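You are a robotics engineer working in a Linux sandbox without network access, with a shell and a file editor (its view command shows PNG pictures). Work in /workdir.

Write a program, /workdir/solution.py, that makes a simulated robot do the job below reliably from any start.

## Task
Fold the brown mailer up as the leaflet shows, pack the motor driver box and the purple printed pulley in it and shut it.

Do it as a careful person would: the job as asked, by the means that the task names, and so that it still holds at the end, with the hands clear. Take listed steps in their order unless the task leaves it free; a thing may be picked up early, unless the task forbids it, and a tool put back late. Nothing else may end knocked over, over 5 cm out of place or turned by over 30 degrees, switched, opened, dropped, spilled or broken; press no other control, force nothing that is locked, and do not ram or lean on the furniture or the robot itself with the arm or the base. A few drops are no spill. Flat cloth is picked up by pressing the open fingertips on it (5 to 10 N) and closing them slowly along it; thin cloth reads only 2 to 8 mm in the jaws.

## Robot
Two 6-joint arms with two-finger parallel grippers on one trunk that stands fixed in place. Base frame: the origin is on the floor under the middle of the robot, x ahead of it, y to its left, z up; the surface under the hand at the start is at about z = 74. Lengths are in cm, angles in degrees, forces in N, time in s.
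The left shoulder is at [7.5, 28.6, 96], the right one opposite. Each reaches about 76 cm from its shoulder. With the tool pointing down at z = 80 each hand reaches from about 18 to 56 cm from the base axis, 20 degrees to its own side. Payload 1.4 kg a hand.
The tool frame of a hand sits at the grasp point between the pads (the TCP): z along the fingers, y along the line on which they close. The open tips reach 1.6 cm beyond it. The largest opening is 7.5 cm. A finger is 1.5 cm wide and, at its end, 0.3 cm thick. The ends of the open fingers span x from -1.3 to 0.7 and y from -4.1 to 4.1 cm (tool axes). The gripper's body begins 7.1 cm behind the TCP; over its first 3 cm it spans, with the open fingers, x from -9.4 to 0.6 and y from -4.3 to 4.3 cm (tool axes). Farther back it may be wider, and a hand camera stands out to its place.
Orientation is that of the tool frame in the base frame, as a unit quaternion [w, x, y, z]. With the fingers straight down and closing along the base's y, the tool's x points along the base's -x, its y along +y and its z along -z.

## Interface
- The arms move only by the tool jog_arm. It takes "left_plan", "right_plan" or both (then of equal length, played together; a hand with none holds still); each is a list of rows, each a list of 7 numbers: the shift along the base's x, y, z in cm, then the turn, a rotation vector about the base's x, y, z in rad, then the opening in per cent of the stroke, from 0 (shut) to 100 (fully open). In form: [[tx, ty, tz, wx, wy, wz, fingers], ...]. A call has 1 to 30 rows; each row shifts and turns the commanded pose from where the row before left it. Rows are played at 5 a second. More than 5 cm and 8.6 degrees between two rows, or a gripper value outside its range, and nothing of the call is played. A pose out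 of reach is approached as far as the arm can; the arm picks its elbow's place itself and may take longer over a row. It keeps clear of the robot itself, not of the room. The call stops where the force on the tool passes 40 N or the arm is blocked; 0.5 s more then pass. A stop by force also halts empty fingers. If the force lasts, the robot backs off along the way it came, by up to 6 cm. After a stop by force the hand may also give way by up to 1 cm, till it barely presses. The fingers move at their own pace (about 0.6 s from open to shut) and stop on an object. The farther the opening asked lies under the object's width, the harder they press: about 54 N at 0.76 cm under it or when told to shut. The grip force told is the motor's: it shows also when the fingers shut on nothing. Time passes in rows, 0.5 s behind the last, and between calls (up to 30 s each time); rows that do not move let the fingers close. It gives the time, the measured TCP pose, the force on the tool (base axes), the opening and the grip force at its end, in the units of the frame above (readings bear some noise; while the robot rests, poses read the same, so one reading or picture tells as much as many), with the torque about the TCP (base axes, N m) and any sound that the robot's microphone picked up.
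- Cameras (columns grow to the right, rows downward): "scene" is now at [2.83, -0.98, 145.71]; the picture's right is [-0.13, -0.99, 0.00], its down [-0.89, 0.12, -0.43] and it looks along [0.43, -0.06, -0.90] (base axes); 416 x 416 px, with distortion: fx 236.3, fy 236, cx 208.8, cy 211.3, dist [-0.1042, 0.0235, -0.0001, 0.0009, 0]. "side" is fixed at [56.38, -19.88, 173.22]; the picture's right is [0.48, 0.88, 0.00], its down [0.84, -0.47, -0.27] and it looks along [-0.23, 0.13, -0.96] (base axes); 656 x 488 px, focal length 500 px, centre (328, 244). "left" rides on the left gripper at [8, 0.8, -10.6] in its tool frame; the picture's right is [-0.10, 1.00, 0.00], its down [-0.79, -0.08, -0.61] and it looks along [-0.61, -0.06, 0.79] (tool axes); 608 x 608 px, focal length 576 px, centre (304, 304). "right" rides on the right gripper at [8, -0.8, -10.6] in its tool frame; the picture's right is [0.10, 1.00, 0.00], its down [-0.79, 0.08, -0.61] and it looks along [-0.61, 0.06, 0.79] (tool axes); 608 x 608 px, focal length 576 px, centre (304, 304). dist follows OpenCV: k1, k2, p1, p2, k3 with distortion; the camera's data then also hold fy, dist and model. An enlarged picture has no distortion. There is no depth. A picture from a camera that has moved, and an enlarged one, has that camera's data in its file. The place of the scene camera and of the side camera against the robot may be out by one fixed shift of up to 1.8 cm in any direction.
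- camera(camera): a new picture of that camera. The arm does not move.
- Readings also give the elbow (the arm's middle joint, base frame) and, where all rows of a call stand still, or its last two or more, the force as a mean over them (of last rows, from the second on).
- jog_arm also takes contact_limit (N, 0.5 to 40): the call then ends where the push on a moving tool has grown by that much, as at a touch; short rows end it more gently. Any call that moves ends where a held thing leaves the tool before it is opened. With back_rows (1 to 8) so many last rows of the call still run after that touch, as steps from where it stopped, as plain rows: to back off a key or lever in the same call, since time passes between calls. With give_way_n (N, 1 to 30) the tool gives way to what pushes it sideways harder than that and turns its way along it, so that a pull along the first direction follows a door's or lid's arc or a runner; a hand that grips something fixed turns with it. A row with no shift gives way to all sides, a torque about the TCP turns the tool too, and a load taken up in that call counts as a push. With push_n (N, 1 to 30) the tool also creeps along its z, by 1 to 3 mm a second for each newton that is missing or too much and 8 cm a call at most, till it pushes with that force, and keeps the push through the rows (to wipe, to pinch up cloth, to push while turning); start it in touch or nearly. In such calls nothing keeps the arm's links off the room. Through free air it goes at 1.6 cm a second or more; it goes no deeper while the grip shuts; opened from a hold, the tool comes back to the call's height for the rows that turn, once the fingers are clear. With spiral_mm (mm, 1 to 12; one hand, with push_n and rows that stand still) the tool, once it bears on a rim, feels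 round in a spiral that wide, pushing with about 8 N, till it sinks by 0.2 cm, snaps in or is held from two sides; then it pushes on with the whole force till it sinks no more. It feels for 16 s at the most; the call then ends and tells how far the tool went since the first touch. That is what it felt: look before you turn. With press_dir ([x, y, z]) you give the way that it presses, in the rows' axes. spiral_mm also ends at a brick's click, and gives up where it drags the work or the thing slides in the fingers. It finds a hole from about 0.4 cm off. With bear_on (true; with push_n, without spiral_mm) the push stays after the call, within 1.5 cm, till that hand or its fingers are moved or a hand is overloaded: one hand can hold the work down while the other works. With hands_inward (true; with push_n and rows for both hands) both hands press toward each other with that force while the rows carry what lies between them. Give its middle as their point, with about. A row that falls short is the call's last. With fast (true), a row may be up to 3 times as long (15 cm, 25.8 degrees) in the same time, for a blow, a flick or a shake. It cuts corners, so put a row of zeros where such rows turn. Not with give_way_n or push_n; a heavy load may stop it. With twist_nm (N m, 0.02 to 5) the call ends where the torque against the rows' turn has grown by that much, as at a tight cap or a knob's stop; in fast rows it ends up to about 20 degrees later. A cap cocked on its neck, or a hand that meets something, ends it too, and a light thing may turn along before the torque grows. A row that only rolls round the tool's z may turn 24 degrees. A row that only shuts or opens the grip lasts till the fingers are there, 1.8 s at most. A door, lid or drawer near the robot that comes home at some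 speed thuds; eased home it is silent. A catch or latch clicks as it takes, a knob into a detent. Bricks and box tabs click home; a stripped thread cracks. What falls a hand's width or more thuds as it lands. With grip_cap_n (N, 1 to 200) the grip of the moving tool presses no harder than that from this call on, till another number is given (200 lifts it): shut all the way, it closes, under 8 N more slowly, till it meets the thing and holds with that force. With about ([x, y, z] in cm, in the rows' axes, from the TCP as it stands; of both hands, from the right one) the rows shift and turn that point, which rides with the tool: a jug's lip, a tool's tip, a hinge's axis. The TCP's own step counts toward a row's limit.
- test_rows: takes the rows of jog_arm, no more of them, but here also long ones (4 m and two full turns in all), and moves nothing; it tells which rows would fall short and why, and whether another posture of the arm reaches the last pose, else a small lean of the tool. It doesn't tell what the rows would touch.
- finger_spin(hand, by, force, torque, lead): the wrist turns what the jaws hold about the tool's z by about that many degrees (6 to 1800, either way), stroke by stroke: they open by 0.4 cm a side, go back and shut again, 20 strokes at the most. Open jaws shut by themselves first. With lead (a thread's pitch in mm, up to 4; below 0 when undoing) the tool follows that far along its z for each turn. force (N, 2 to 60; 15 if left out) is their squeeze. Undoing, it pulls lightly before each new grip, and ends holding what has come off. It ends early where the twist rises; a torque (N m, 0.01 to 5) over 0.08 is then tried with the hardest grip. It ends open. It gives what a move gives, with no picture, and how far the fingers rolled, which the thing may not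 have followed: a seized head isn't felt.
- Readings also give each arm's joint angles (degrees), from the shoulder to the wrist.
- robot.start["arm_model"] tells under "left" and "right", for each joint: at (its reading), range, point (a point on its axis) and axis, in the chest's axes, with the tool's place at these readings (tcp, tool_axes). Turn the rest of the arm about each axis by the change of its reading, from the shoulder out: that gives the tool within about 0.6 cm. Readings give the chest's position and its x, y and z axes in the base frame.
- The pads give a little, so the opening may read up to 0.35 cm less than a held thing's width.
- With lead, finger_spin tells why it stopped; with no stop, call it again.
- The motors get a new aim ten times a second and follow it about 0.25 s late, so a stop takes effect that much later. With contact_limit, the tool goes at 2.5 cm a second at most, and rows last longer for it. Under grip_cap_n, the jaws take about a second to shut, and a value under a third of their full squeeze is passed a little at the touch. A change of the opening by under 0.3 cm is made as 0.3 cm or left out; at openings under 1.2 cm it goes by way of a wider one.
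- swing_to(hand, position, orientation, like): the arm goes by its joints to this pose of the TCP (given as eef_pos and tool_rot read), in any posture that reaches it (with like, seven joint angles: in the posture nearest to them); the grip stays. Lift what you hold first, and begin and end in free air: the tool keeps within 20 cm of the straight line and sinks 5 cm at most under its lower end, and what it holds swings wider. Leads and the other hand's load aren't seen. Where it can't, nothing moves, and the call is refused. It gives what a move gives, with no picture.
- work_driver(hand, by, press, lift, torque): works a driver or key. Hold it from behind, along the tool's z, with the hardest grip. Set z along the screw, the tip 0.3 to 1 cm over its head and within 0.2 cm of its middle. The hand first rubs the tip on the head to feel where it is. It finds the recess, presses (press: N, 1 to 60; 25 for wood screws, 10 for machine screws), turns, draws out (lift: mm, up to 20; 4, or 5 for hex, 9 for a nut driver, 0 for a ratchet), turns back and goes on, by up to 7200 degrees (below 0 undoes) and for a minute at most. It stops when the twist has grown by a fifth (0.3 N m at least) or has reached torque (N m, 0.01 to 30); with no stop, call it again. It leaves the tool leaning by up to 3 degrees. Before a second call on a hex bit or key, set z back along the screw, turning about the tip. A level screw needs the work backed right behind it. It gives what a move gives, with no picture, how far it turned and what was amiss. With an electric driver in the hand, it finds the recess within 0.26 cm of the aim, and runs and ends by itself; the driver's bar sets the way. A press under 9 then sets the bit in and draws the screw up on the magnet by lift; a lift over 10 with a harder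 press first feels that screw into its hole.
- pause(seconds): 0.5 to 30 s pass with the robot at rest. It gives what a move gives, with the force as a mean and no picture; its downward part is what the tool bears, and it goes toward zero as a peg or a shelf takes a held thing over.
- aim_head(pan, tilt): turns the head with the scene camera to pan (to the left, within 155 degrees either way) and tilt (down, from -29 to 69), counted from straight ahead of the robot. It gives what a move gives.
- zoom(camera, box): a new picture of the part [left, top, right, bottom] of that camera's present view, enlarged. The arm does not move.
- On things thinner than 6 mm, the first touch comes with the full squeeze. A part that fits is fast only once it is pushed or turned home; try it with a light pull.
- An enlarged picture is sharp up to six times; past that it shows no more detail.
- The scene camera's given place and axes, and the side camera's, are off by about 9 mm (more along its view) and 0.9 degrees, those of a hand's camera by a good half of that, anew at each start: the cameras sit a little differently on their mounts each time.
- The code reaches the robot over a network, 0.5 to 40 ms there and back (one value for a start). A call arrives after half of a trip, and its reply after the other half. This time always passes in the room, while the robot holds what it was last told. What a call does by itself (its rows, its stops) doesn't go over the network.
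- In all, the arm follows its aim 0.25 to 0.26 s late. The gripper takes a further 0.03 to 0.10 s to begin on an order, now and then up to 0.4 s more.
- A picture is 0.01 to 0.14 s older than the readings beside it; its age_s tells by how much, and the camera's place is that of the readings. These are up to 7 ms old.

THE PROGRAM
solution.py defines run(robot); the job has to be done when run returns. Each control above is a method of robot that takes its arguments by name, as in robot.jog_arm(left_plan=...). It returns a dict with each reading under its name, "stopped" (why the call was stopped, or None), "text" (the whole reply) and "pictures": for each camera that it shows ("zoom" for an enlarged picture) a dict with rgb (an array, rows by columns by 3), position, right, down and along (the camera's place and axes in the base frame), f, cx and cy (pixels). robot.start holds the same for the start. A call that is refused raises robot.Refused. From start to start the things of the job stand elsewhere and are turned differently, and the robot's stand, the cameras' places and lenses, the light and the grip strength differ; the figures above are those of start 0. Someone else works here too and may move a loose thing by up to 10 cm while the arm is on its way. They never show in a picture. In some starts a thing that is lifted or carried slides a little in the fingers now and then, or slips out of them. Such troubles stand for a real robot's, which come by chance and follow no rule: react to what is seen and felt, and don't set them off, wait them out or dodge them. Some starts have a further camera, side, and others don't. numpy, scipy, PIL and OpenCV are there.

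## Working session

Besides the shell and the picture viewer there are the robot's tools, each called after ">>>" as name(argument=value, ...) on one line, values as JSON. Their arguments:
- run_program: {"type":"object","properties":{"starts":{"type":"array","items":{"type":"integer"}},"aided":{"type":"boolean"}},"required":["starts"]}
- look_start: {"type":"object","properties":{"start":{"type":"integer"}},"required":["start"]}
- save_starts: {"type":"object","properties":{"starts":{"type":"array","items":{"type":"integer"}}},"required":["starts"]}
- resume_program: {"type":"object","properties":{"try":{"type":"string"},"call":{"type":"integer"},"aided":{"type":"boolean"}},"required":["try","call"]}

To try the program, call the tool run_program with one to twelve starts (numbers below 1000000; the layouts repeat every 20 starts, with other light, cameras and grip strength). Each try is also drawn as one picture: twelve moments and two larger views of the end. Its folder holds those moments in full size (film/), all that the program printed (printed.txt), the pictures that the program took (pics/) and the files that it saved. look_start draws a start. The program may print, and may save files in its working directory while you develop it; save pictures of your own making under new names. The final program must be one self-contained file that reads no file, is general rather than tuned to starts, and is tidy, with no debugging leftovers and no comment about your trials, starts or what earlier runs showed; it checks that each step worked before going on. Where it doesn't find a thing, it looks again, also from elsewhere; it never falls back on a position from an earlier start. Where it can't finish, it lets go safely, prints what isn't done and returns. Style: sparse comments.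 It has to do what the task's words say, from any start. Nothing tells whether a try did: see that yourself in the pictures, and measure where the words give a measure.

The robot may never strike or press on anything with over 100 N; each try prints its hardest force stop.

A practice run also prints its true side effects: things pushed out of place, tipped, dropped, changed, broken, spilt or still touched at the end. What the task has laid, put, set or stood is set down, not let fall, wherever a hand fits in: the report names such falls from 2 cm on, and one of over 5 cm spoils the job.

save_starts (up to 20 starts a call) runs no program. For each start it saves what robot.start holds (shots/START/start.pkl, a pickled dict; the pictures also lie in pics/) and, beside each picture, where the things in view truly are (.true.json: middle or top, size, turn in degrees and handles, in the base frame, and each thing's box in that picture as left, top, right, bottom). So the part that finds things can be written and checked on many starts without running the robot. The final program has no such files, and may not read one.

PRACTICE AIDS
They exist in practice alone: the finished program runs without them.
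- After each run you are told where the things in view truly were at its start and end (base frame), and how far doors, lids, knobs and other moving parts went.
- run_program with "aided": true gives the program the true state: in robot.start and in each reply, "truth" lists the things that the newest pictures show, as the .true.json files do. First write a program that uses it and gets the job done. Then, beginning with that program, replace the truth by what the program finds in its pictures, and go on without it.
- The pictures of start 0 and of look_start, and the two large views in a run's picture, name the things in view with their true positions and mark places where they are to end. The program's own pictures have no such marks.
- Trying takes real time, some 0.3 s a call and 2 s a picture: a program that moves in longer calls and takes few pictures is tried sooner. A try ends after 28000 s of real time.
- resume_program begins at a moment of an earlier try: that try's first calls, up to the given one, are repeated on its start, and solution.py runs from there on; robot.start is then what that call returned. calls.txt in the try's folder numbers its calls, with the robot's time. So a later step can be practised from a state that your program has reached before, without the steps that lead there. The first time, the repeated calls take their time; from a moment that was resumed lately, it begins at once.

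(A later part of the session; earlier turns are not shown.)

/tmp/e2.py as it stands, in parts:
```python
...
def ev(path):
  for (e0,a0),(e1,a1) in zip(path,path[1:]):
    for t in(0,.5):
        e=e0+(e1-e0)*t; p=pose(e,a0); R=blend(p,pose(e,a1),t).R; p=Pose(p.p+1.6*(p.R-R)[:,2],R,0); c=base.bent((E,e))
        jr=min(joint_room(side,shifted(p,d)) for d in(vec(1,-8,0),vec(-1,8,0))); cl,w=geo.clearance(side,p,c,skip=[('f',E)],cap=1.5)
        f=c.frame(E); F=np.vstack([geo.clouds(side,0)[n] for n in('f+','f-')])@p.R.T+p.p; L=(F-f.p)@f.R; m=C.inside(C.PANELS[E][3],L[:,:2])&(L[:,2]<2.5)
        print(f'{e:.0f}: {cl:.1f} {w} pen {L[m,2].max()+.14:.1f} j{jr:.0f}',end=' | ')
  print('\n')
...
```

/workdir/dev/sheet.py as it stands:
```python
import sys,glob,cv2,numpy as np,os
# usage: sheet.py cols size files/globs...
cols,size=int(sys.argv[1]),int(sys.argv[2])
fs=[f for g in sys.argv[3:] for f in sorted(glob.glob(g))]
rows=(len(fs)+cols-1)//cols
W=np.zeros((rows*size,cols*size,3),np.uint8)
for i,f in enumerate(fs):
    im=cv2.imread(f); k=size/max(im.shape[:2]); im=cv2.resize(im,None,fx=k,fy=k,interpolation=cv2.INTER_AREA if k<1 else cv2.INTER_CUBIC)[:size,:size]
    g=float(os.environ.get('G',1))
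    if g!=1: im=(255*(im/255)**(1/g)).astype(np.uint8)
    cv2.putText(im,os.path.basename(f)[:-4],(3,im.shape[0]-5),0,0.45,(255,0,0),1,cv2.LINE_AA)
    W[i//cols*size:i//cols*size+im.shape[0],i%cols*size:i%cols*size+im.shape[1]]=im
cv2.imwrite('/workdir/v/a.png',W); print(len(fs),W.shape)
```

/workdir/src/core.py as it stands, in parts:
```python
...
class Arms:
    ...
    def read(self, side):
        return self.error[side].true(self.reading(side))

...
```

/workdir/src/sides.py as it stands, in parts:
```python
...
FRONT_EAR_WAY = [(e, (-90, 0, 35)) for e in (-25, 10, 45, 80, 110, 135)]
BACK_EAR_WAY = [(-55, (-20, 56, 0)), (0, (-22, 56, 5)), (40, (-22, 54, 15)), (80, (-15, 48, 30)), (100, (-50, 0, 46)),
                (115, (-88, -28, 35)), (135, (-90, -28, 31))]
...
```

```bash
cd /workdir && cat dev/harness.py dev/tools.py dev/exp.py dev/dry.py dev/geo.py; cat /tmp/d.py; cat dev/l.sh dev/p.sh
```

```text
import os, sys, glob, pickle, time, traceback
sys.path[:0]=['/workdir/src']
from core import *
np.set_printoptions(precision=2, suppress=True, linewidth=220)
LOG=[None]
def log(*a):
    if LOG[0] is None: LOG[0]=open('log.txt','a')
    print(*a,file=LOG[0],flush=True)
import builtins; builtins.note=log
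class Spy:
    """wraps the robot: counts calls, keeps truth, logs odd replies"""
    def __init__(s,robot): s.robot=robot; s.start=robot.start; s.Refused=robot.Refused; s.n=0; s.T={}; s.last=robot.start; s.pic0=robot.start.get('pictures'); s.note(robot.start)
    def note(s,r):
        for t in r.get('truth') or []: s.T[t['name'].replace('brown mailer ','')]=dict(t,t=s.n)
    def __getattr__(s,name):
        f=getattr(s.robot,name)
        def call(**kw):
            r=f(**kw); s.n+=1; s.note(r)
            if name=='camera' and kw['camera']=='scene': s.pic0={**s.pic0,'scene':r['pictures']['scene']}
            if name=='jog_arm':
                with open('jog.pkl','ab') as f_: pickle.dump((s.n,kw,{k:v for k,v in r.items() if k not in('pictures','truth')}),f_)
            if name not in('zoom','camera','test_rows'):
                s.last=r
                extra=[l for l in r['text'].split('\n') if l and not l.startswith(('clock','left_','right_','chest','head','left joints','right joints')) and 'stops so far' not in l]
                if extra or r['stopped']: log('   !!',s.n,r['clock'],r['stopped'],str(extra)[:230].replace('hand out of reach, approached as far as the arm can','OOR'))
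            return r
        return call
SPY=[None]
def short(n): return n.replace('left ','L').replace('right ','R').replace('wall','').replace('front ear','fe').replace('back ear','be').replace('lid wing','wing').replace('flap','').replace(' ','')
SEEN={}
def truth(tag='',more='',full=False):
    s=SPY[0]; t=s.T.get('brown mailer')
    if not t: log(s.n,tag,more); return
    c=t['centre']; m=f"M{c[0]},{c[1]},{t['yaw']+90:.0f}"+(f" z{c[2]-74.15:.1f} t{t['tilt']}" if t['tilt']>1 or c[2]>74.35 else '')
    now={short(n):(t['now'],'' if t['t']==s.n else '?') for n,t in sorted(s.T.items()) if 'now' in t}
    out=[f'{k}={a:.0f}{q}' for k,(a,q) in now.items() if (abs(a)>=1.5 if full else abs(a-SEEN.get(k,0))>=2)]
    SEEN.update({k:a for k,(a,q) in now.items() if full or abs(a-SEEN.get(k,0))>=2})
    log(f"{s.n} {tag}:",*([m] if full or m!=SEEN.get('M') else []),*out,more); SEEN['M']=m
def true_place():
    t=SPY[0].T['brown mailer']; return Place(t['centre'][0],t['centre'][1],t['yaw']+90)
def state(arms,side,box=None,ref=(0,0,1.6)):
    r=arms.read(side); p=r.p+r.R@vec(ref[0],ref[1]*side,ref[2]); R=box.R.T if box else np.eye(3)
    log(f"      {NAME[side][0]} tip{box.local(p) if box else p} e{R@arms.lag(side)} r{np.degrees(turn_between(arms.aim[side].R,r.R)).round(0)} F{(R@vec(*arms.now[NAME[side]+'_force'])).round(0)} w{r.gap} room{joint_room(side,r):.0f}")
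def project(pic,P):
    d=np.atleast_2d(P)-pic['position']
    z=d@pic['along']; x=d@pic['right']/z; y=d@pic['down']/z
    if pic.get('dist') is not None:
        k1,k2,p1,p2,k3=pic['dist']; r2=x*x+y*y; g=1+k1*r2+k2*r2**2+k3*r2**3
        x,y=x*g+2*p1*x*y+p2*(r2+2*x*x),y*g+p1*(r2+2*y*y)+2*p2*x*y
    return np.c_[pic['cx']+pic['f']*x,pic['cy']+pic.get('fy',pic['f'])*y]
def save(name,pic):
    os.makedirs('s',exist_ok=True); cv2.imwrite(f's/{SPY[0].n:03d}_{name}.png',np.ascontiguousarray(pic['rgb'][:,:,::-1]))
def snap(name,P,half=18,cams=('scene',)):
    s=SPY[0]
    for cam in cams:
        if cam not in('left','right') and cam not in s.pic0: continue
        if cam in('left','right'): save(name+cam[0],s.camera(camera=cam)['pictures'][cam]); continue
        pic=s.pic0[cam]; c=project(pic,P)[0]; r=half*pic['f']/((P-pic['position'])@pic['along'])
        H,W=pic['rgb'].shape[:2]
        save(name+cam[1],s.zoom(camera=cam,box=[int(b) for b in(max(0,c[0]-r),max(0,c[1]-r),min(W,c[0]+r),min(H,c[1]+r))])['pictures']['zoom'])
def key(r): return '_'.join(f'{x:.1f}' for x in [r['clock'],*r['left_eef_pos'],*r['right_eef_pos']])
def drive(robot,Job,stages,until=None):
    spy=SPY[0]=Spy(robot); done=[]
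    job=Job(spy); pickle.dump({k:v for k,v in robot.start.items() if k not in('pictures','truth')},open('jog.pkl','wb'))
    if robot.start['clock']>1:
        f='/workdir/dev/ck/'+key(robot.start)+'.pkl'
        if not os.path.exists(f):
            r=robot.start; d=lambda g:np.abs(np.array(list(map(float,os.path.basename(g)[:-4].split('_'))))-np.array(list(map(float,key(r).split('_'))))).max()
            f=min(glob.glob('/workdir/dev/ck/*.pkl'),key=d); log('nearest checkpoint',d(f))
        D=pickle.load(open(f,'rb')); done=D['done']; spy.n=D['n']; spy.pic0=D['pic0']; spy.T={**D['T'],**spy.T}
        for t in spy.T.values():
            if t['t']==0: t['t']=spy.n
        vars(job.arms).update(D['aim'])
        for k,v in D['job'].items():
            if k=='eyes': vars(job.eyes).update(v)
            else: setattr(job,k,v)
        if not hasattr(job,'link'): job.link=(true_place(),job.card.place)
        log('resumed after',done[-1],spy.n)
    for st in stages:
        name=st if isinstance(st,str) else st[0]+str(st[1])
        if name in done: continue
        t0=time.time()
        try:
            getattr(job,st)() if isinstance(st,str) else getattr(job,st[0])(*st[1:])
        except Exception:
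            log(traceback.format_exc()[-900:]); truth('error'); return
        done=done+[name]
        if name=='calibrate': job.link=(true_place(),job.card.place)
        job.arms.now=spy.pause(seconds=0.5)
        truth('='+name,full=True)
        J={k:v for k,v in vars(job).items() if k not in('robot','arms','eyes')}
        if hasattr(job,'eyes'): J['eyes']={k:v for k,v in vars(job.eyes).items() if k not in('robot','arms')}
        pickle.dump(dict(done=done,n=spy.n,aim={k:v for k,v in vars(job.arms).items() if k not in('robot','now')},job=J,pic0=spy.pic0,T=spy.T),open('/workdir/dev/ck/'+key(spy.last)+'.pkl','wb'))
        log(f'CK {name} call {spy.n} clock {spy.last["clock"]:.0f} real {time.time()-t0:.0f}')
        if name==until: break
from harness import *
from job import *
import job, geo
def true_angles():
    out={}
    for n,t in SPY[0].T.items():
        if 'now' not in t: continue
        w=n.split(); side={'left':LEFT,'right':RIGHT}.get(w[0]); r=' '.join(w[1:] if side else w)
        r={'front wall':'front','back wall':'back','tuck flap':'tuck','lid wing':'wing','outer wall':'outer','wall top':'top','inner wall':'inner'}.get(r,r)
        k=(r,side) if side else r
        if k in PANELS: out[k]=t['now']
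    return out
def f1(v,n=1): return ','.join(f'{x:.{n}f}' for x in v)
class Dev:
    """mixin: logs each move, truth-based look"""
    loud=True
    def true_card(s):
        a,b=s.link; t=true_place(); o=b.point(*a.local(t.origin)); return Card(o[0],o[1],t.yaw-a.yaw+b.yaw,true_angles())
    def look(s,*a,**k):
        view=s.eyes.scene(s.card.place.point(3,0,3),26); c=s.true_card(); s.keep(view,sys._getframe(1).f_code.co_name); s.card=c
    def keep(s,view,tag):
        os.makedirs('v',exist_ok=True); pickle.dump((view.rgb.astype(np.uint8),view.f,view.centre,view.eye,view.axes,s.true_card(),{k:tuple(s.arms.read(k)) for k in NAME},s.card),open(f'v/{SPY[0].n:03d}_{tag}.pkl','wb'))
    def report(s,name,sides):
        a=s.arms; c=s.true_card(); R=s.card.place.R.T; out=[]
        for k in sides:
            r=a.read(k); p=r.p+r.R@vec(*TIP); F=R@vec(*a.now[NAME[k]+'_force'])
            out.append(f"| {NAME[k][0]} {f1(c.place.local(p))} e{f1(R@a.lag(k))} F{f1(F,0)} w{r.gap:.1f} j{joint_room(k,r):.0f} {geo.contacts(k,r,c)}")
        truth(name,' '.join(out))
        with open('rec.pkl','ab') as f: pickle.dump((SPY[0].n,name,c,{k:tuple(a.read(k)) for k in NAME}),f)
    def both(s,goals,*a,**k):
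        f=sys._getframe(1)
        if f.f_code.co_name=='go': f=f.f_back
        try: super().both(goals,*a,**k)
        finally:
            name=f.f_code.co_name
            if name in s.LOUD: s.report(f'{name[:6]}{f.f_lineno}',goals)
            if f'{name}{f.f_lineno}' in s.PICS or name in s.PICS: s.pic(name[:6])
    LOUD=(); PICS=()
    def pic(s,name,u=3,v=0,half=22,cams=('scene',)):
        t=true_place(); snap(name,t.point(u,v,3),half,cams)
from tools import *
import sides
class Job(Dev,sides.Sides):
    LOUD=('fold_ear','raise_side','roll_side','steady'); PICS=()
    def lanes(s):
        T=SPY[0].T; s.lane=float(np.clip((T['motor driver box']['centre'][1]+T['purple printed pulley']['centre'][1])/2,-8,8))
    def ears1(s): s.ears(s.lead)
    def raise1(s): s.raise_side(s.lead)
    def roll1(s): s.roll_side(s.lead); s.pic('end',0,0,16,('scene','side'))
STAGES=['calibrate','lanes','square_up','take_wing','slide_to_work','crease_back','raise_front','set_box','ears1','raise1','roll1']
"""dry run: ideal arms, reports least joint/stand room per call site over the layouts"""
import sys,builtins; sys.path[:0]=['/workdir/src','/workdir/dev']
builtins.note=lambda *a:None
from core import *
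import card as C
np.set_printoptions(precision=1,suppress=True,linewidth=200)
LAY={0:(30,-4,-14,-8),1:(33,4,-18,5),2:(36,-10,0,-3.5),3:(31,7,-13,8),4:(25,11,-5,7),5:(36,8,24,8),6:(29,10,6,5),7:(36,7,0,7.5),8:(32,6,0,8),9:(37,-8,-8,-4.5),10:(23.6,-8.5,-3,-7),11:(37,-4,2,-5),12:(41,2,-20,2),13:(37,-3,15,-2.5),14:(40,1,17,6),15:(39,-10,0,-7.5),16:(35,6,21,6),17:(30,-13,2,-8),18:(32,-2,-29,-4.5),19:(34,-5,15,1.5)}
WORST={}; TRACE=[]
class Robot:
    def __init__(s):
        s.P={k:Place(0,0,0).pose(k,(27,40,18),tool(),OPEN) for k in NAME}; s.start=s.reply(); s.t=0
    def reply(s):
        r={'stopped':None,'text':''}
        for k,p in s.P.items():
            x,y,z,w=Rotation.from_matrix(p.R).as_quat(); n=NAME[k]
            r.update({n+'_tool_rot':[w,x,y,z],n+'_eef_pos':p.p,n+'_width':max(p.gap,.1),n+'_force':[0,0,0],n+'_grip_force':0})
        return r
    def pause(s,**k): return s.reply()
    def jog_arm(s,**kw):
        f=sys._getframe(1); site=[]
        while f:
            if f.f_code.co_filename.split('/')[-1] not in('core.py','dry.py','job.py'): site.append(f'{f.f_code.co_name}{f.f_lineno}')
            f=f.f_back
        site='<'.join(site[:2]); s.t+=.5+.2*len(kw.get('left_plan') or kw.get('right_plan'))
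        for k in NAME:
            for row in kw.get(NAME[k]+'_plan',[]):
                assert np.linalg.norm(row[:3])<5 and np.linalg.norm(row[3:6])<.15,row
                p=s.P[k]=Pose(s.P[k].p+row[:3],Rotation.from_rotvec(row[3:6]).as_matrix()@s.P[k].R,row[6]*.075)
                w=WORST.setdefault(site,[(99,),(99,),(99,)]); q=joints(k,p)[0]
                w[0]=min(w[0],(round(joint_room(k,p)),s.lay,k,tuple(q.round().astype(int).tolist()))); w[1]=min(w[1],(round(stand_room(k,p),1),s.lay))
        TRACE.append((site,dict(s.P),s.job.card))
        return s.reply()
def run(Job,stages,lays=LAY,jitter=((0,0,0),),show=(8,1.5)):
    for lay in lays:
        for dx,dy,dw in jitter:
            x,y,w,lane=LAY[lay]; r=Robot(); r.lay=lay; j=r.job=Job(r); j.card=C.Card(x+dx,y+dy,w+dw); j.lane=lane
            for st in stages: getattr(j,st)() if isinstance(st,str) else getattr(j,st[0])(*st[1:])
    print('time',round(r.t))
    for k,w in WORST.items():
        if w[0][0]<show[0] or w[1][0]<show[1]: print(k,'joint',w[0],'stand',float(w[1][0]),w[1][1])
from card import *
from scipy.spatial import ConvexHull
def box(x0,x1,y0,y1,z0,z1): return np.array([(x,y,z) for x in(x0,x1) for y in(y0,y1) for z in(z0,z1)],float)
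def cyl(c,r,z0,z1): return np.array([(c[0]+r*cos(a),c[1]+r*sin(a),z) for a in range(0,360,30) for z in(z0,z1)],float)
def parts(side,gap):
    P={}
    for n,s in(('f+',side),('f-',-side)):
        P[n]=np.array([(x,s*(gap/2+y),z) for z,xs,t in((1.6,(-.6,.65),.3),(-5.0,(-6.5,.65),2.1),(-7.1,(-8.4,.65),2.1)) for x in xs for y in(0,t)])
    P['body']=box(-9.4,.6,-4.5,4.5,-10.1,-7.1); P['motor']=cyl((-4.42,0),3.2,-20,-10.1)
    P['cam']=box(7,11.2,.8*side-2.1,.8*side+2.1,-13.6,-9.4); P['rod']=box(-1,8,-.8,.8,-14,-12.5)
    return P
def faces(V):
    h=ConvexHull(V,qhull_options='QJ'); return V[h.simplices]
def cloud(V,d):
    out=[]
    for a,b,c in faces(V):
        n=int(max(np.linalg.norm(b-a),np.linalg.norm(c-a),np.linalg.norm(c-b))/d)+1
        i,j=np.mgrid[0:n+1,0:n+1].reshape(2,-1); k=i+j<=n
        out.append(a+np.outer(i[k]/n,b-a)+np.outer(j[k]/n,c-a))
    P=np.vstack(out); return P[np.unique((P/d*1.5).round(),axis=0,return_index=True)[1]]
_C={}
def clouds(side,gap):
    k=side,round(gap,1)
    if k not in _C: _C[k]={n:cloud(V,.3 if n[0]=='f' else .7) for n,V in parts(*k).items()}
    return _C[k]
def pname(k): return k if isinstance(k,str) else 'RxL'[k[1]+1]+''.join(w[0] for w in k[0].split()[:-1])+k[0].split()[-1]
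def pdist(outline,L):
    a=np.array(outline); b=np.roll(a,-1,0); uv=L[:,None,:2]
    t=np.clip(((uv-a)*(b-a)).sum(2)/(((b-a)**2).sum(1)+1e-9),0,1)
    e=np.linalg.norm(uv-a-t[...,None]*(b-a),axis=2).min(1)*~inside(outline,L)
    return np.hypot(e,np.maximum(np.abs(L[:,2])-THICK/2,0))
def contacts(side,pose,card,near=.35):
    out=[]
    for n,C in clouds(side,pose.gap).items():
        W=C@pose.R.T+pose.p
        if W[:,2].min()<TABLE+near: out.append(f'{n}/T{W[:,2].min()-TABLE:+.1f}')
        for (k,p),R,t in zip(PANELS.items(),card.R,card.t):
            L=(W-t)@R; m=np.abs(L[:,2])<near+.2
            if not m.any(): continue
            d=pdist(p[3],L[m])
            if d.min()<near:
                hit=d<=d.min()+.03; c=C[m][hit]
                out.append(f"{n}/{pname(k)}"+(f"{d.min():.1f}" if d.min()>.04 else '*')+f"@{1.6-c[:,2].mean():.0f}")
    return ' '.join(out)
def clearance(side,pose,card,skip=(),names=None,cap=3.0):
    """least distance of the hand's parts (not the skipped (part initial, panel) pairs) from card and table"""
    best=(cap,'')
    for n,C in clouds(side,pose.gap).items():
        if names and n[0] not in names: continue
        W=C@pose.R.T+pose.p
        if (n[0],'T') not in skip: best=min(best,(W[:,2].min()-TABLE,n+'/T'))
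        for (k,p),R,t in zip(PANELS.items(),card.R,card.t):
            if (n[0],k) in skip: continue
            L=(W-t)@R; o=np.array(p[3]); m=(np.abs(L[:,2])<best[0]+.15)&(L[:,:2]>o.min(0)-best[0]).all(1)&(L[:,:2]<o.max(0)+best[0]).all(1)
            if m.any(): best=min(best,(pdist(p[3],L[m]).min(),n+'/'+pname(k)))
    return best
def render(card,hands,az,el,size=330,half=17,centre=(2,0,6),txt='',extra=()):
    pl=card.place; R=pl.R@rot(Z,az)@rot(Y,el); look,left,up=R.T; c=pl.point(*centre); k=size/2/half
    im=np.full((size,size,3),235,np.uint8); zb=np.full((size,size),1e9,np.float32)
    def pr(P): d=P-c; return np.c_[size/2-k*d@left,size/2-k*d@up,d@look]
    yy,xx=np.mgrid[:size,:size]
    def poly(P,col,edge=True):
        Q=pr(P); n=sum(np.cross(P[i]-P[0],P[i+1]-P[0]) for i in range(1,len(P)-1)); n=n/(np.linalg.norm(n)+1e-9)
        m=np.zeros((size,size),np.uint8); pts=[(Q[:,:2]*8).round().astype(np.int32)]; cv2.fillPoly(m,pts,1,shift=3)
        if edge: cv2.polylines(m,pts,True,2,1,shift=3)
        co=np.linalg.lstsq(np.c_[Q[:,:2],np.ones(len(Q))],Q[:,2],rcond=None)[0]
        z=np.clip(co[0]*xx+co[1]*yy+co[2],Q[:,2].min(),Q[:,2].max()); w=(m>0)&(z<zb+.02); zb[w]=z[w]
        im[w]=np.array(col)*(.55+.45*abs(n@(look*.6-up*.64+left*.48))); im[w&(m==2)]=(30,40,60)
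    poly(np.array([pl.point(u,v,-.05) for u,v in((-17,-35),(32,-35),(32,35),(-17,35))]),(215,215,215),False)
    for o in card.outlines(): poly(o,(110,170,225))
    for side,pose in hands.items():
        for n,V in parts(side,pose.gap).items():
            for f in faces(V): poly(f@pose.R.T+pose.p,{'f+':(80,190,80),'f-':(200,120,60)}.get(n,(140,140,140)),False)
    for V in extra:
        for f in faces(V): poly(f,(200,80,180),False)
    cv2.putText(im,txt,(3,14),0,.45,(0,0,200),1,cv2.LINE_AA); return im
def sheet(ims,cols,path='/workdir/v/a.png'):
    ims=list(ims)+[ims[0]*0]*(-len(ims)%cols)
    cv2.imwrite(path,np.vstack([np.hstack(ims[i:i+cols]) for i in range(0,len(ims),cols)]))
import sys; sys.path[:0]=['/workdir/dev']
from dry import *
import sides
class J(sides.Sides):
    def look(s,*a,**k): pass
    def init(s):
        s.lead=LEFT if s.lane>0 else RIGHT; s.card=C.Card(33.5,s.lane,0,{'back':86,'front':89}); s.arms.move({-s.lead:s.on_front(-s.lead,89)})
    def one(s): s.ears(s.lead); s.raise_side(s.lead); s.roll_side(s.lead)
    def two(s): s.holder=s.lead; s.steady(); s.ears(-s.lead); s.raise_side(-s.lead); s.roll_side(-s.lead)
run(J,['init','set_box','one','two'],lays=(0,3,12,13,19))
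#!/bin/bash
# l.sh [from-pattern] : log of last run
d=${D:-$(ls -d /workdir/runs/* | tail -1)}; echo $d; sed -n "/${1:-.}/,\$p" $d/log.txt | grep -v ' look ' | cut -c1-${W:-200}; tail -5 $d/printed.txt
#!/bin/bash
cd /workdir; dev/l.sh "$3"; G=1.3 python3 dev/sheet.py ${1:-4} ${2:-320} "$(ls -d runs/* | tail -1)/s/*"
```

```bash
cd /workdir && cat src/view.py src/eyes.py; cat /tmp/e2.py | head -60
```

```text
from card import *


class View:
    """A picture without distortion, with the place of its camera."""

    def __init__(self, picture):
        self.f, self.centre = picture["f"], vec(picture["cx"], picture["cy"]) - 0.5
        self.eye = vec(*picture["position"])
        u, _, vt = np.linalg.svd(np.array([picture["right"], picture["down"], picture["along"]], float))
        self.axes = u @ vt
        self.rgb = cv2.GaussianBlur(np.asarray(picture["rgb"], np.float32), (0, 0), 0.9)
        r, g, b = np.moveaxis(self.rgb, -1, 0)
        brown = np.clip(((r - b) / (r + 20) - 0.1) / 0.18, 0, 1)
        self.brown = brown * np.clip((0.1 - np.abs((g - b) / (r + 20) - 0.6 * (r - b) / (r + 20))) / 0.04, 0, 1)
        self.light = np.log(r + g + 30)

    def moved(self, shift, turn):
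        other = copy.copy(self)
        other.eye, other.axes = self.eye + shift, self.axes @ Rotation.from_rotvec(turn).as_matrix().T
        return other

    def project(self, points):
        d = (np.atleast_2d(points) - self.eye) @ self.axes.T
        return self.centre + self.f * d[:, :2] / np.maximum(d[:, 2:], 0.1)

    def on_plane(self, pixels, z):
        pixels = np.atleast_2d(pixels)
        d = np.c_[(pixels - self.centre) / self.f, np.ones(len(pixels))] @ self.axes
        return self.eye + d * ((z - self.eye[2]) / d[:, 2:])

    def scale(self, points):
        """Pixels to the centimetre at these points."""
        return self.f / np.maximum((np.atleast_2d(points) - self.eye) @ self.axes[2], 1.0)

    def holds(self, pixels, margin=2):
        return ((pixels > margin) & (pixels < vec(*self.rgb.shape[1::-1]) - 1 - margin)).all(-1)


def sample(image, pixels):
    pixels = pixels.astype(np.float32)
    return cv2.remap(image, pixels[..., 0], pixels[..., 1], cv2.INTER_LINEAR, borderMode=cv2.BORDER_REPLICATE)


class Edges:
    """The edges of the card that a view should show."""

    def __init__(self, view, card):
        normals = card.R[:, :, 2]
        face = np.sign(np.einsum("ij,ij->i", normals, view.eye - card.t))
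        local = np.c_[RIM_AT, face[RIM_PANEL] * THICK / 2]
        P = card.points(RIM_PANEL, local)
        out = np.einsum("nij,nj->ni", card.R[RIM_PANEL][:, :, :2], RIM_OUT)
        along = np.cross(normals[RIM_PANEL], out)
        pixel = view.project(P)
        way = (view.project(P + 0.1 * along) - pixel)[:, ::-1] * (1, -1)
        way /= np.linalg.norm(way, axis=1, keepdims=True) + 1e-9
        spread = np.einsum("ni,ni->n", view.project(P + 0.1 * out) - pixel, way) / (0.1 * view.scale(P))
        way *= np.sign(spread)[:, None]
        bent = np.einsum("ni,ni->n", normals[RIM_PANEL], normals[RIM_BEYOND]) < cos(35)
        keep = np.flatnonzero(view.holds(pixel) & ((RIM_BEYOND < 0) | bent) & (np.abs(spread) > 0.08))
        gap = 0.4 / np.linalg.norm(P[keep] - view.eye, axis=1)
        front = card.hits(view.eye, P[keep] - 0.15 * out[keep])
        front[np.arange(len(keep)), RIM_PANEL[keep]] = np.inf
        keep = keep[front.min(1) > 1 - gap]
        beside = P[keep] + 0.1 * (way[keep] @ view.axes[:2])
        behind = card.hits(view.eye, beside)
        behind[np.arange(len(keep)), RIM_PANEL[keep]] = np.inf
        self.free = np.isinf(behind.min(1))
        self.panel, self.local, self.pixel, self.way = RIM_PANEL[keep], local[keep], pixel[keep], way[keep]
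        self.scale, self.view = view.scale(P[keep]), view

    def strengths(self, offsets):
        """How much the picture looks like each edge at these offsets (cm) across it."""
        at = self.pixel[:, None] + self.way[:, None] * (self.scale[:, None] * offsets)[..., None]
        step = 1.6 * self.way[:, None]
        inner, outer = sample(self.view.brown, at - step), sample(self.view.brown, at + step)
        shade = sample(self.view.light, at - step) - sample(self.view.light, at + step)
        outline = np.maximum(inner - outer, inner * np.clip(shade, 0, 0.6) / 0.6)
        overlap = inner * np.clip(np.abs(shade), 0, 0.25) / 0.25
        return np.where(self.free[:, None], outline, 0.7 * overlap) * self.view.holds(at)

    def find(self, reach):
        """Moves each edge to where the picture shows it, within reach (cm); gives how clearly it shows."""
        offsets = np.linspace(-reach, reach, 2 * int(min(reach * self.scale.max(), 40)) + 3)
        strength = self.strengths(offsets)
        rating = cv2.GaussianBlur((strength * np.exp(-0.5 * (offsets / reach) ** 2)).astype(np.float32), (5, 1), 1.0)
        best = rating.argmax(1)
        self.found = self.pixel + self.way * (self.scale * offsets[best])[:, None]
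        self.weight = np.clip((strength[np.arange(len(best)), best] - 0.15) / 0.35, 0, 1)
        return self.weight

    def misfit(self, view, card):
        d = view.project(card.points(self.panel, self.local)) - self.found
        return self.weight * np.einsum("ni,ni->n", d, self.way) / self.scale


def fit(model, start, spread, reaches):
    """Fits the numbers that `model` turns into (view, card) pairs; `spread` tells how far each may be off."""
    x, spread = np.zeros(len(start)), vec(*spread)
    for reach in reaches:
        edges = [Edges(view, card) for view, card in model(start + x * spread)]
        for e in edges:
            e.find(reach)

        def residuals(x):
            pairs = model(start + x * spread)
            return np.concatenate([e.misfit(*pair) for e, pair in zip(edges, pairs)] + [0.12 * reach * x])

        x = least_squares(residuals, x, loss="cauchy", f_scale=0.25 * reach, max_nfev=6).x
    shown = np.concatenate([Edges(view, card).find(0.15) for view, card in model(start + x * spread)])
    return start + x * spread, shown.mean()
from view import *


def fingertips(light):
    """Where the two open fingertips lie in a hand camera's picture."""
    window = cv2.normalize(light[150:450], None, 0, 255, cv2.NORM_MINMAX).astype(np.uint8)
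    dark = cv2.threshold(window, 0, 1, cv2.THRESH_BINARY_INV + cv2.THRESH_OTSU)[1]
    parts = cv2.connectedComponents(cv2.morphologyEx(dark, cv2.MORPH_OPEN, np.ones((3, 3), np.uint8)))[1]
    tips = []
    for column in (90, 517):
        rows, columns = np.nonzero(parts == parts[-1, column])
        top = rows < rows.min() + 10
        tips.append((columns[top].mean(), rows[top].mean() + 150))
    return np.array(tips)


def camera_mount(side, view, reading, light):
    """The hand camera's place and axes in the tool frame, the place corrected by where it sees the fingertips."""
    eye, axes = reading.R.T @ (view.eye - reading.p), view.axes @ reading.R
    rays = np.c_[(fingertips(light) - view.centre) / view.f, [1, 1]] @ axes
    apart = vec(0, OPEN + 0.38, 0)
    depths = np.linalg.lstsq(np.c_[-rays[0], rays[1]], apart, rcond=None)[0]
    seen = vec(0.53, 0, 1.5) - depths @ rays / 2
    sound = np.linalg.norm(seen - eye) < 2.0 and np.linalg.norm(np.c_[-rays[0], rays[1]] @ depths - apart) < 0.4
    return (seen if sound else eye), axes


def aligned(view, card):
    """A hand camera's view, moved so that it agrees with the flat blank; and how well it does."""
    cell = 8
    n, margin = view.rgb.shape[0] // cell, int(view.f * np.radians(9) / cell)
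    grid = (np.mgrid[-margin:n + margin, -margin:n + margin][::-1].reshape(2, -1).T + 0.5) * cell - 0.5
    shape = np.isfinite(card.hits(view.eye, view.on_plane(grid, TABLE + THICK)).min(1)).reshape(n + 2 * margin, -1)
    brown, light = (cv2.resize(image, (n, n), interpolation=cv2.INTER_AREA) for image in (view.brown, view.light))
    evidence = (brown - 0.5) * (light > np.percentile(light, 80) - 0.6)
    score = cv2.matchTemplate(shape.astype(np.float32), evidence.astype(np.float32), cv2.TM_CCORR)
    down, right = (np.array(np.unravel_index(score.argmax(), score.shape)) - margin) * cell / view.f
    start = np.r_[0, 0, 0, view.axes[1] * right - view.axes[0] * down]
    x, quality = fit(lambda x: [(view.moved(x[:3], x[3:]), card)], start, [1] * 3 + [0.06] * 3, (1.5, 1.2, 0.8, 0.5, 0.3, 0.2))
    return view.moved(x[:3], x[3:]), quality


class Sighting:
    """A hand's true pose as its camera tells it, with a weight for each direction."""

    def __init__(self, side, reading, view, card, mount):
        self.side, self.reading = side, reading
        self.q = joints(side, reading)[0]
        self.torques = weight_torques(self.q)
        self.R = view.axes.T @ mount[1]
        self.p = view.eye - self.R @ mount[0]
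        edges = Edges(view, card)
        edges.find(0.2)

        def misfit(x):
            return edges.misfit(view.moved(x[:3] + np.cross(x[3:], view.eye - self.p), x[3:]), card)

        J = np.array([(misfit(1e-3 * d) - misfit(np.zeros(6))) / 1e-3 for d in np.eye(6)]).T / 0.25
        spread = np.linalg.inv(J.T @ J + 1e-3 * np.eye(6)) + np.diag([0.1] * 3 + [0.004] * 3) ** 2
        self.weight = np.linalg.cholesky(np.linalg.inv(spread)).T

    def misfit(self, error, mount_turn):
        pose = error.true(self.reading, self.q, self.torques)
        return np.r_[self.p - pose.p, turn_between(pose.R @ cv2.Rodrigues(mount_turn)[0], self.R)]


def fit_arms(sightings):
    """Each arm's error and its camera's turn on the mount, and how far each sighting stays off them."""
    sag = vec(0.1, 0.1, 0.1, 0.65, 0.65, 0.65)
    spread = np.r_[[3] * 6, 0.5 * sag, [0.01] * 3]

    def model(x):
        parts = dict(zip(NAME, x[4:].reshape(2, -1) * spread))
        return {side: (ArmError(side, c[:6], sag + c[6:12], x[:4] * vec(2, 2, 0.5, 1.5)), c[12:]) for side, c in parts.items()}

    def residuals(x):
        arms = model(x)
        return np.concatenate([s.weight @ s.misfit(*arms[s.side]) for s in sightings] + [x])

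    arms = model(least_squares(residuals, np.zeros(4 + 2 * len(spread)), loss="soft_l1", f_scale=2.0, max_nfev=12).x)
    return arms, vec(*(np.linalg.norm(s.misfit(*arms[s.side])[:3]) for s in sightings))


class Eyes:
    def __init__(self, robot, arms):
        self.robot, self.arms = robot, arms
        self.head, self.head_error, self.mounts = None, np.zeros(6), {}

    def turn_head(self, pan, tilt):
        self.arms.now = self.robot.aim_head(pan=pan, tilt=tilt)
        self.head, self.head_error = self.robot.camera(camera="scene")["pictures"]["scene"], np.zeros(6)

    def scene(self, point, half):
        """An enlarged picture from the head that reaches `half` centimetres round the point."""
        head = self.head
        shift, turn = self.head_error[:3], cv2.Rodrigues(self.head_error[3:])[0]
        d = np.array([head["right"], head["down"], head["along"]]) @ turn.T @ (point - head["position"] - shift)
        lens = np.array([[head["f"], 0, head["cx"]], [0, head.get("fy", head["f"]), head["cy"]], [0, 0, 1]], float)
        pixel = cv2.projectPoints(d[None], np.zeros(3), np.zeros(3), lens, vec(*head.get("dist", [0] * 5)))[0].ravel()
        size = min(head["rgb"].shape[:2])
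        radius = min(half * head["f"] / d[2], size / 2 - 1)
        x, y = np.clip(pixel, radius, size - radius)
        box = [int(round(b)) for b in (x - radius, y - radius, x + radius, y + radius)]
        return View(self.robot.zoom(camera="scene", box=box)["pictures"]["zoom"]).moved(shift, self.head_error[3:])

    def hand(self, side):
        view = View(self.robot.camera(camera=NAME[side])["pictures"][NAME[side]])
        if side in self.mounts:
            pose, (eye, axes) = self.arms.read(side), self.mounts[side]
            view.eye, view.axes = pose.p + pose.R @ eye, axes @ pose.R.T
        return view


def locate(view, card, reach, yaws):
    """Shifts and turns the card to where its outline holds the brown best; also gives how well (up to 1)."""
    cell, half = 0.6, 62
    n = half + int(reach / cell)
    grid = np.mgrid[-n:n + 1, -n:n + 1].reshape(2, -1).T * cell + card.place.origin[:2]
    pixels = view.project(np.c_[grid, np.full(len(grid), TABLE)]).reshape(2 * n + 1, -1, 2)
    brown = (sample(view.brown, pixels) * view.holds(pixels)).astype(np.float32)
    best = (-np.inf,)
    for yaw in yaws:
        shape = np.zeros((2 * half + 1,) * 2, np.uint8)
        for outline in card.changed((0, 0, yaw)).outlines():
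            cells = (view.on_plane(view.project(outline), TABLE) - card.place.origin)[:, 1::-1] / cell + half
            cv2.fillPoly(shape, [np.round(cells * 16).astype(np.int32)], 1, shift=4)
        border = cv2.dilate(shape, np.ones((7, 7))) - shape
        score = cv2.matchTemplate(brown, (shape / shape.sum() - 0.5 * border / border.sum()).astype(np.float32), cv2.TM_CCORR)
        i, j = np.unravel_index(score.argmax(), score.shape)
        best = max(best, (score[i, j], (i + half - n) * cell, (j + half - n) * cell, yaw))
    return card.changed(best[1:]), best[0]
exec(open('/tmp/e.py').read().split('grid=')[0])
def ev(path):
  for (e0,a0),(e1,a1) in zip(path,path[1:]):
    for t in(0,.5):
        e=e0+(e1-e0)*t; p=pose(e,a0); R=blend(p,pose(e,a1),t).R; p=Pose(p.p+1.6*(p.R-R)[:,2],R,0); c=base.bent((E,e))
        jr=min(joint_room(side,shifted(p,d)) for d in(vec(1,-8,0),vec(-1,8,0))); cl,w=geo.clearance(side,p,c,skip=[('f',E)],cap=1.5)
        f=c.frame(E); F=np.vstack([geo.clouds(side,0)[n] for n in('f+','f-')])@p.R.T+p.p; L=(F-f.p)@f.R; m=C.inside(C.PANELS[E][3],L[:,:2])&(L[:,2]<2.5)
        print(f'{e:.0f}: {cl:.1f} {w} pen {L[m,2].max()+.14:.1f} j{jr:.0f}',end=' | ')
  print('\n')
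ev([(35,(-22,54,15)),(70,(-15,50,28)),(92,(-25,20,42)),(100,(-55,-12,44)),(115,(-88,-28,35)),(135,(-90,-28,31))])
ev([(35,(-22,54,15)),(75,(-15,48,30)),(95,(-50,0,46)),(112,(-88,-28,35)),(135,(-90,-28,31))])
```

```bash
cd /workdir && cat /tmp/e.py | head -30; cat > /tmp/e3.py <<'E'
exec(open('/tmp/e2.py').read().split('ev([(35')[0])
ev([(-42,(0,54,8)),(0,(-10,55,8)),(40,(-22,54,15)),(80,(-15,48,30))])
ev([(-42,(0,52,12)),(0,(-5,55,12)),(40,(-15,54,18)),(80,(-15,48,30))])
E
python3 /tmp/e3.py
```

```text
import sys,itertools; sys.path[:0]=['/workdir/dev']
from dry import *
import geo
side=LEFT; E=('back ear',side)
base=C.Card(33.5,0,0,{'back':87,'front':89,('front ear',side):0,('wing',side):2})
def pose(e,ang,r=3.8,z=2.0,off=.55):
    f=base.bent((E,e)).frame(E); at=f.p+f.R@vec(5.39+z,9+r,-off); return base.place.pose(side,base.place.local(at),tool(*ang))
grid=[(h,t,p) for h in range(-90,1,15) for t in (-30,-15,0,15,30,42,54) for p in(0,12,24,36,46)]
es=(-30,0,30,55,80,105,130,160)
score=np.zeros((len(es),len(grid))); why={}
for i,e in enumerate(es):
    c=base.bent((E,e))
    for k,g in enumerate(grid):
        p=pose(e,g)
        jr=min(joint_room(side,shifted(p,d)) for d in(vec(1,-8,0),vec(-1,8,0)))
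        if jr<8 or stand_room(side,p)<2: score[i,k]=-5; continue
        cl,w=geo.clearance(side,p,c,skip=[('f',E)],cap=1.3)
        f=c.frame(E); F=np.vstack([geo.clouds(side,0)[n] for n in('f+','f-')])@p.R.T+p.p; L=(F-f.p)@f.R; m=C.inside(C.PANELS[E][3],L[:,:2])&(L[:,2]<2.5)
        pen=max(0,L[m,2].max()+.1) if m.any() else 0
        score[i,k]=cl-pen*(1.0 if e>150 else .5); why[i,k]=(round(cl,1),w,round(pen,1),round(jr))
R=[tool(*g) for g in grid]; D=np.array([[np.degrees(np.arccos(np.clip((np.trace(a.T@b)-1)/2,-1,1))) for b in R] for a in R])
cost=-score[0]; back=[]
for i in range(1,len(es)):
    M=cost[:,None]+(D/90)**2; back.append(M.argmin(0)); cost=M.min(0)-score[i]
k=cost.argmin(); path=[k]
for b in back[::-1]: k=b[k]; path.append(k)
for i,k in enumerate(path[::-1]): print(es[i],grid[k],why[i,k])
import fold
j=fold.Folding.__new__(fold.Folding); j.card=base; H=j.on_front(-side,89)
HC=np.vstack([c[::3] for c in geo.clouds(-side,0).values()])@H.R.T+H.p
-42: 1.5  pen 2.1 j34 | -21: 1.5  pen 1.0 j33 | 0: 1.5  pen 0.4 j34 | 20: 1.5  pen 0.3 j34 | 40: 1.5  pen 0.2 j34 | 60: 1.5  pen 0.1 j34 | 

-42: 1.5  pen 2.4 j36 | -21: 1.5  pen 1.2 j34 | 0: 1.5  pen 0.6 j32 | 20: 1.5  pen 0.3 j32 | 40: 1.5  pen 0.2 j32 | 60: 1.5  pen 0.1 j34 | 
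```

```bash
cd /workdir && python3 - <<'E'
import re
p='src/sides.py'; s=open(p).read()
s=s.replace("[(-55, (-20, 56, 0)), (0, (-22, 56, 5)), (40, (-22, 54, 15))","[(-55, (0, 54, 8)), (0, (-10, 55, 8)), (40, (-22, 54, 15))")
open(p,'w').write(s)
E
python3 /tmp/d.py
```

```text
time 107
roll_side77<one8 joint (35, 0, -1, (27, 23, 140, 4, 100, 24)) stand -0.1 0
roll_side78<one8 joint (35, 0, -1, (27, 23, 140, 4, 100, 24)) stand 0.7 0
roll_side77<two9 joint (50, 12, -1, (42, 34, 125, 14, 104, 39)) stand 0.4 12
roll_side78<two9 joint (50, 19, -1, (41, 32, 125, 12, 105, 38)) stand 1.0 12
```

>>> resume_program(try="runs/053_start10", call=129, aided=true)

```text
start 10: the program ran to its end; ended at 233 s after 37 calls; force stops 0; side effects: post box front is still touched; picture: runs/054_start10/film.png
truly, at the start (base frame, cm): brown mailer middle [23.6, -8.5, 74.1], turned -93.0 degrees; motor driver box middle [36.0, 23.1, 74.9], turned -75.0 degrees; brown mailer inside top [24.0, -8.5, 74.3], turned -93.0 degrees; purple printed pulley middle [39.0, -37.5, 74.8], turned -175.0 degrees; brown mailer left outer wall middle [24.1, 3.8, 74.1], turned to -0.0 degrees (shut 90.0, open 0.0); brown mailer left wall top middle [24.3, 7.1, 74.1], turned to 0.0 degrees (shut 90.0, open 0.0); brown mailer left back ear middle [32.3, 2.5, 74.1], turned to 0.0 degrees (shut 90.0, open 0.0); brown mailer right back ear middle [31.3, -20.2, 74.1], turned to 0.0 degrees (shut 90.0, open 0.0); brown mailer left inner wall middle [24.4, 10.3, 74.1], turned to 0.0 degrees (shut 90.0, open 0.0); brown mailer right lid wing middle [39.7, -19.6, 74.1], turned to 0.0 degrees (shut 90.0, open 0.0); brown mailer right inner wall middle [22.7, -27.2, 74.1], turned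 to 0.0 degrees (shut 90.0, open 0.0); brown mailer right wall top middle [22.9, -24.0, 74.1], turned to 0.0 degrees (shut 90.0, open 0.0); brown mailer left front ear middle [15.9, 3.3, 74.1], turned to -0.0 degrees (shut 90.0, open 0.0); brown mailer right outer wall middle [23.0, -20.7, 74.1], turned to -0.0 degrees (shut 90.0, open 0.0); brown mailer left lid wing middle [40.6, 1.1, 74.1], turned to 0.0 degrees (shut 90.0, open 0.0); brown mailer back wall middle [31.9, -8.8, 74.1], turned to -0.0 degrees (shut 90.0, open 0.0)
truly, at the end (base frame, cm): brown mailer middle [37.4, -6.0, 74.2], turned -91.0 degrees; motor driver box middle [36.0, 23.1, 74.9], turned -75.0 degrees; brown mailer inside top [37.8, -6.0, 74.3], turned -91.0 degrees; purple printed pulley middle [39.0, -37.5, 74.8], turned -175.0 degrees; brown mailer right inner wall middle [37.2, -16.5, 80.7], turned to 72.1 degrees (shut 90.0, open 0.0); brown mailer left front ear middle [32.2, 5.5, 77.0], turned to 1.2 degrees (shut 90.0, open 0.0); brown mailer front wall middle [31.9, -5.9, 77.1], turned to 88.9 degrees (shut 90.0, open 0.0); brown mailer right wall top middle [37.2, -19.1, 79.1], turned to 30.9 degrees (shut 90.0, open 0.0); brown mailer right front ear middle [34.1, -15.1, 77.0], turned to 85.6 degrees (shut 90.0, open 0.0); brown mailer right outer wall middle [37.2, -17.2, 76.5], turned to 51.4 degrees (shut 90.0, open 0.0); brown mailer right lid wing middle [44.2, -15.3, 85.4], turned to 61.8 degrees (shut 90.0, open 0.0); brown mailer left outer wall middle [37.6, 6.3, 74.2], turned to 0.7 degrees (shut 90.0, open 0.0); brown mailer right back ear middle [41.3, -15.8, 77.5], turned to 73.1 degrees (shut 90.0, open 0.0); brown mailer left wall top middle [37.7, 9.6, 74.2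], turned to 1.3 degrees (shut 90.0, open 0.0); brown mailer back wall middle [43.7, -6.1, 77.0], turned to 72.2 degrees (shut 90.0, open 0.0); brown mailer left back ear middle [44.6, 5.1, 76.6], turned to -18.3 degrees (shut 90.0, open 0.0)
truly, parts that move: brown mailer left outer wall turns from 90 (shut) to 0 (open) degrees: -0 at the start, -0 to 2.9 on the way, 0.7 at the end; brown mailer left wall top turns from 90 (shut) to 0 (open) degrees: 0 at the start, -0.1 to 8.3 on the way, 1.3 at the end; brown mailer left back ear turns from 90 (shut) to 0 (open) degrees: 0 at the start, -18.4 to 0 on the way, -18.3 at the end; brown mailer right back ear turns from 90 (shut) to 0 (open) degrees: 0 at the start, -23.5 to 138.4 on the way, 73.1 at the end; brown mailer left inner wall turns from 90 (shut) to 0 (open) degrees: 0 at the start, 0 to 1.3 on the way, 1.3 at the end; brown mailer right lid wing turns from 90 (shut) to 0 (open) degrees: 0 at the start, -1 to 116.4 on the way, 61.8 at the end; brown mailer right inner wall turns from 90 (shut) to 0 (open) degrees: 0 at the start, 0 to 124.7 on the way, 72.1 at the end; brown mailer right wall top turns from 90 (shut) to 0 (open) degrees: 0 at the start, 0 to 64.2 on the way, 30.9 at the end
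```

```bash
cd /workdir && dev/l.sh
```

```text
/workdir/runs/054_start10
resumed after set_box 129
131 fold_e38: M37.0,-7.4,-2 back=85 front=88 Lbe=-18 Rbe=-24 | r 8.7,-10.6,2.3 e-0.3,0.2,0.5 F4,-2,-1 w0.0 j34 f+/Rbear*@3 f-/Rbear*@3
132 fold_e39: M37.3,-6.6,0 Rbe=118 Rwing=64 | r 1.7,-7.7,2.4 e-0.3,-0.2,-0.0 F-3,-3,1 w0.0 j28 f+/Rbear*@1 f-/Rbear0.2@0
133 fold_e40: M37.4,-6.6,0 back=80 Rbe=138 Rwing=58 | r 2.7,-6.7,2.0 e-0.5,-0.1,-0.2 F-2,-1,1 w0.0 j31 f+/Rbear0.2@0 f-/Rbear0.3@0 body/Rwing0.2@9
134 fold_e41: M37.3,-6.6,0 Rbe=70 | r 1.2,-14.6,8.1 e-0.2,0.1,-0.4 F-0,1,-3 w0.0 j27 
136 fold_e38: M37.3,-6.7,0 | r -8.2,-12.4,2.2 e0.0,0.2,0.1 F-1,-2,0 w0.0 j29 
137 fold_e39: Rfe=135 | r -3.1,-7.6,2.2 e-0.1,-0.3,-0.0 F3,-2,-0 w0.0 j43 f+/Rfear*@2 f-/Rfear*@1
138 fold_e40: Rfe=161 | r -4.0,-6.5,2.2 e0.2,-0.3,0.1 F3,-0,-1 w0.0 j40 f+/Rfear0.2@1 f-/front*@4 f-/Rfear*@2
139 fold_e41: M37.3,-6.7,-1 Rfe=83 | r -3.0,-14.2,7.9 e-0.4,0.2,-0.3 F4,2,-2 w0.0 j36 
142 =ears1: M37.3,-6.7,-1 back=80 front=89 Lbe=-18 Rbe=70? Rfe=83 Rwing=58? 
CK ears1 call 142 clock 203 real 47
143 raise_57: | r -0.9,-23.5,2.6 e-0.5,-0.0,0.1 F-4,3,2 w0.0 j39 
144 steady16: M37.4,-6.5,-1 z2.9 t12 Louter=3 Ltop=8 | l -5.5,5.5,3.0 e-0.0,0.1,0.7 F1,-1,3 w0.2 j47 f+/front*@2 f+/Lfear0.3@4 f-/front*@2 f-/Lfear0.3@4
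145 raise_59: | r -0.8,-19.1,0.4 e-0.2,0.1,-0.1 F4,-3,-2 w0.0 j38 f+/T+0.1 f+/Rinner*@0 f-/Rinner0.1@0
146 steady16: M37.3,-6.0,-1 Louter=1 Ltop=1 Rinner=4 Router=9 Rtop=4 | l -5.7,5.2,1.1 e0.8,-1.0,1.4 F-0,1,2 w0.2 j57 f+/front*@2 f-/front0.2@4
147 raise_61: Rinner=8 Router=30 Rtop=8 | r -0.6,-17.9,5.8 e-0.1,-0.0,-0.3 F1,-3,-1 w0.0 j38 f+/Rinner0.3@0 f-/Rinner*@1
148 raise_62: M37.2,-6.0,-1 back=76 Rbe=76 Rfe=86 Router=51 | r -0.3,-14.9,8.6 e0.1,-0.3,-0.2 F3,-2,-3 w0.0 j37 f+/Rinner*@0 f-/Rinner*@1
149 raise_63: Rbe=85 Rfe=88 Rinner=5 Rwing=61 Router=77 Rtop=6 | r -0.5,-11.1,9.7 e-0.2,-0.5,-0.3 F1,-2,-2 w0.0 j38 f+/Rinner*@0 f-/Rinner*@1
151 =raise1: M37.2,-6.0,-1 back=75 front=89 Lbe=-18 Rbe=85 Rfe=88 Rinner=5 Rwing=61 Router=77 Rtop=6 
CK raise1 call 151 clock 215 real 22
152 roll_s70: M37.3,-5.9,-1 back=72 Rbe=91 Rinner=12 Rwing=116 Router=90 Rtop=15 | r -0.6,-10.4,9.0 e-0.1,-1.0,0.1 F-6,-3,3 w5.2 j38 f-/Rinner*@0
153 roll_s71: Rbe=95 Rwing=62 Rtop=47 | r -0.6,-8.6,7.7 e-0.0,-0.8,0.1 F-1,-3,2 w5.2 j38 f-/Rinner*@0
154 roll_s72: Rbe=100 Rinner=31 Rtop=64 | r -0.2,-7.3,5.4 e0.3,0.1,0.7 F0,-1,4 w5.2 j36 f+/Router0.2@0 f-/Rinner*@0
155 roll_s73: Rbe=93 Rinner=62 Rtop=57 | r -0.0,-7.4,4.4 e0.5,0.2,0.9 F-4,-3,4 w4.4 j37 f+/Rfear0.3@0 f+/Router*@0 f-/Rinner0.1@0
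156 roll_s74: Rinner=93 Rtop=48 | r 0.1,-7.9,3.8 e0.6,0.3,1.5 F-2,-3,9 w2.9 j40 f+/Rfear0.2@0 f+/Router*@0 f+/Rtop0.3@2 f-/Rinner*@0
157 roll_s75: M37.4,-5.9,-1 Rbe=89 Rinner=110 Rwing=69 Rtop=45 | r 0.2,-8.3,3.6 e0.8,0.6,1.9 F-2,-4,14 w2.1 j43 f+/Rfear0.2@1 f+/Router*@1 f+/Rtop*@3 f-/Rinner*@0
158 roll_s76: Rinner=125 Rwing=73 Rtop=52 | r 0.2,-8.8,3.4 e0.8,0.3,1.9 F-4,-3,13 w0.9 j43 f+/Rfear0.1@1 f+/Router*@1 f+/Rtop*@3 f+/Rinner0.3@3 f-/Rtop0.3@2 f-/Rinner0.1@0
159 roll_s77: back=75 | r -0.4,-9.1,2.8 e6.0,2.6,5.0 F-7,-3,34 w0.8 j43 f+/Rfear0.3@2 f+/Router0.1@2 f+/Rtop0.1@4 f-/Rfear0.1@1 f-/Rtop*@3 f-/Rinner*@2
160 roll_s78: M37.4,-5.8,-1 | r 0.2,-8.9,3.4 e0.9,0.3,1.9 F-5,-4,14 w0.8 j43 f+/Rfear0.2@1 f+/Router*@1 f+/Rtop*@3 f-/Rfear0.3@1 f-/Rtop0.1@2 f-/Rinner*@1
161 roll_s79: M37.5,-5.9,0 back=72 Rinner=104 Rwing=81 Rtop=36 | r 1.0,-7.9,3.3 e1.8,1.2,1.8 F-1,-1,8 w4.0 j43 f-/Rinner*@0
162 roll_s80: M37.4,-6.0,-1 Rbe=73 Rfe=86 Rinner=72 Rwing=62 Router=51 Rtop=31 | r -0.9,-8.9,8.7 e-0.2,0.1,-0.3 F0,0,-1 w4.0 j48 
166 =roll1: M37.4,-6.0,-1 back=72 front=89 Lbe=-18 Rbe=73 Rfe=86 Rinner=72 Rwing=62 Router=51 Rtop=31 
CK roll1 call 166 clock 233 real 44
```

```bash
cd /workdir && cat dev/show.py; ls runs/054_start10/s runs/054_start10/film | head -30; python3 dev/sheet.py 2 480 "runs/054_start10/s/*"
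```

```text
import sys,glob,pickle,os; sys.path[:0]=['/workdir/src','/workdir/dev']
from geo import *
# show.py n1,n2 az:el,az:el [half] [u,v,z]
d=os.environ.get('D') or sorted(glob.glob('/workdir/runs/*'))[-1]; recs=[]
with open(d+'/rec.pkl','rb') as f:
    try:
        while 1: recs.append(pickle.load(f))
    except EOFError: pass
want=sys.argv[1].split(','); views=[tuple(map(float,v.split(':'))) for v in sys.argv[2].split(',')]
half=float(sys.argv[3]) if len(sys.argv)>3 else 15; c=tuple(map(float,sys.argv[4].split(','))) if len(sys.argv)>4 else (0,0,6)
ims=[render(card,{k:Pose(*p) for k,p in h.items()},az,el,300,half,c,f'{n} {name}') for n,name,card,h in recs if str(n) in want or name in want for az,el in views]
sheet(ims,min(4,len(ims)))
runs/054_start10/film:
00_173s.png
01_173s.png
02_187s.png
03_187s.png
04_199s.png
05_199s.png
06_211s.png
07_211s.png
08_222s.png
09_222s.png
10_233s.png
11_233s.png

runs/054_start10/s:
164_endc.png
165_endi.png
2 (480, 960, 3)
```

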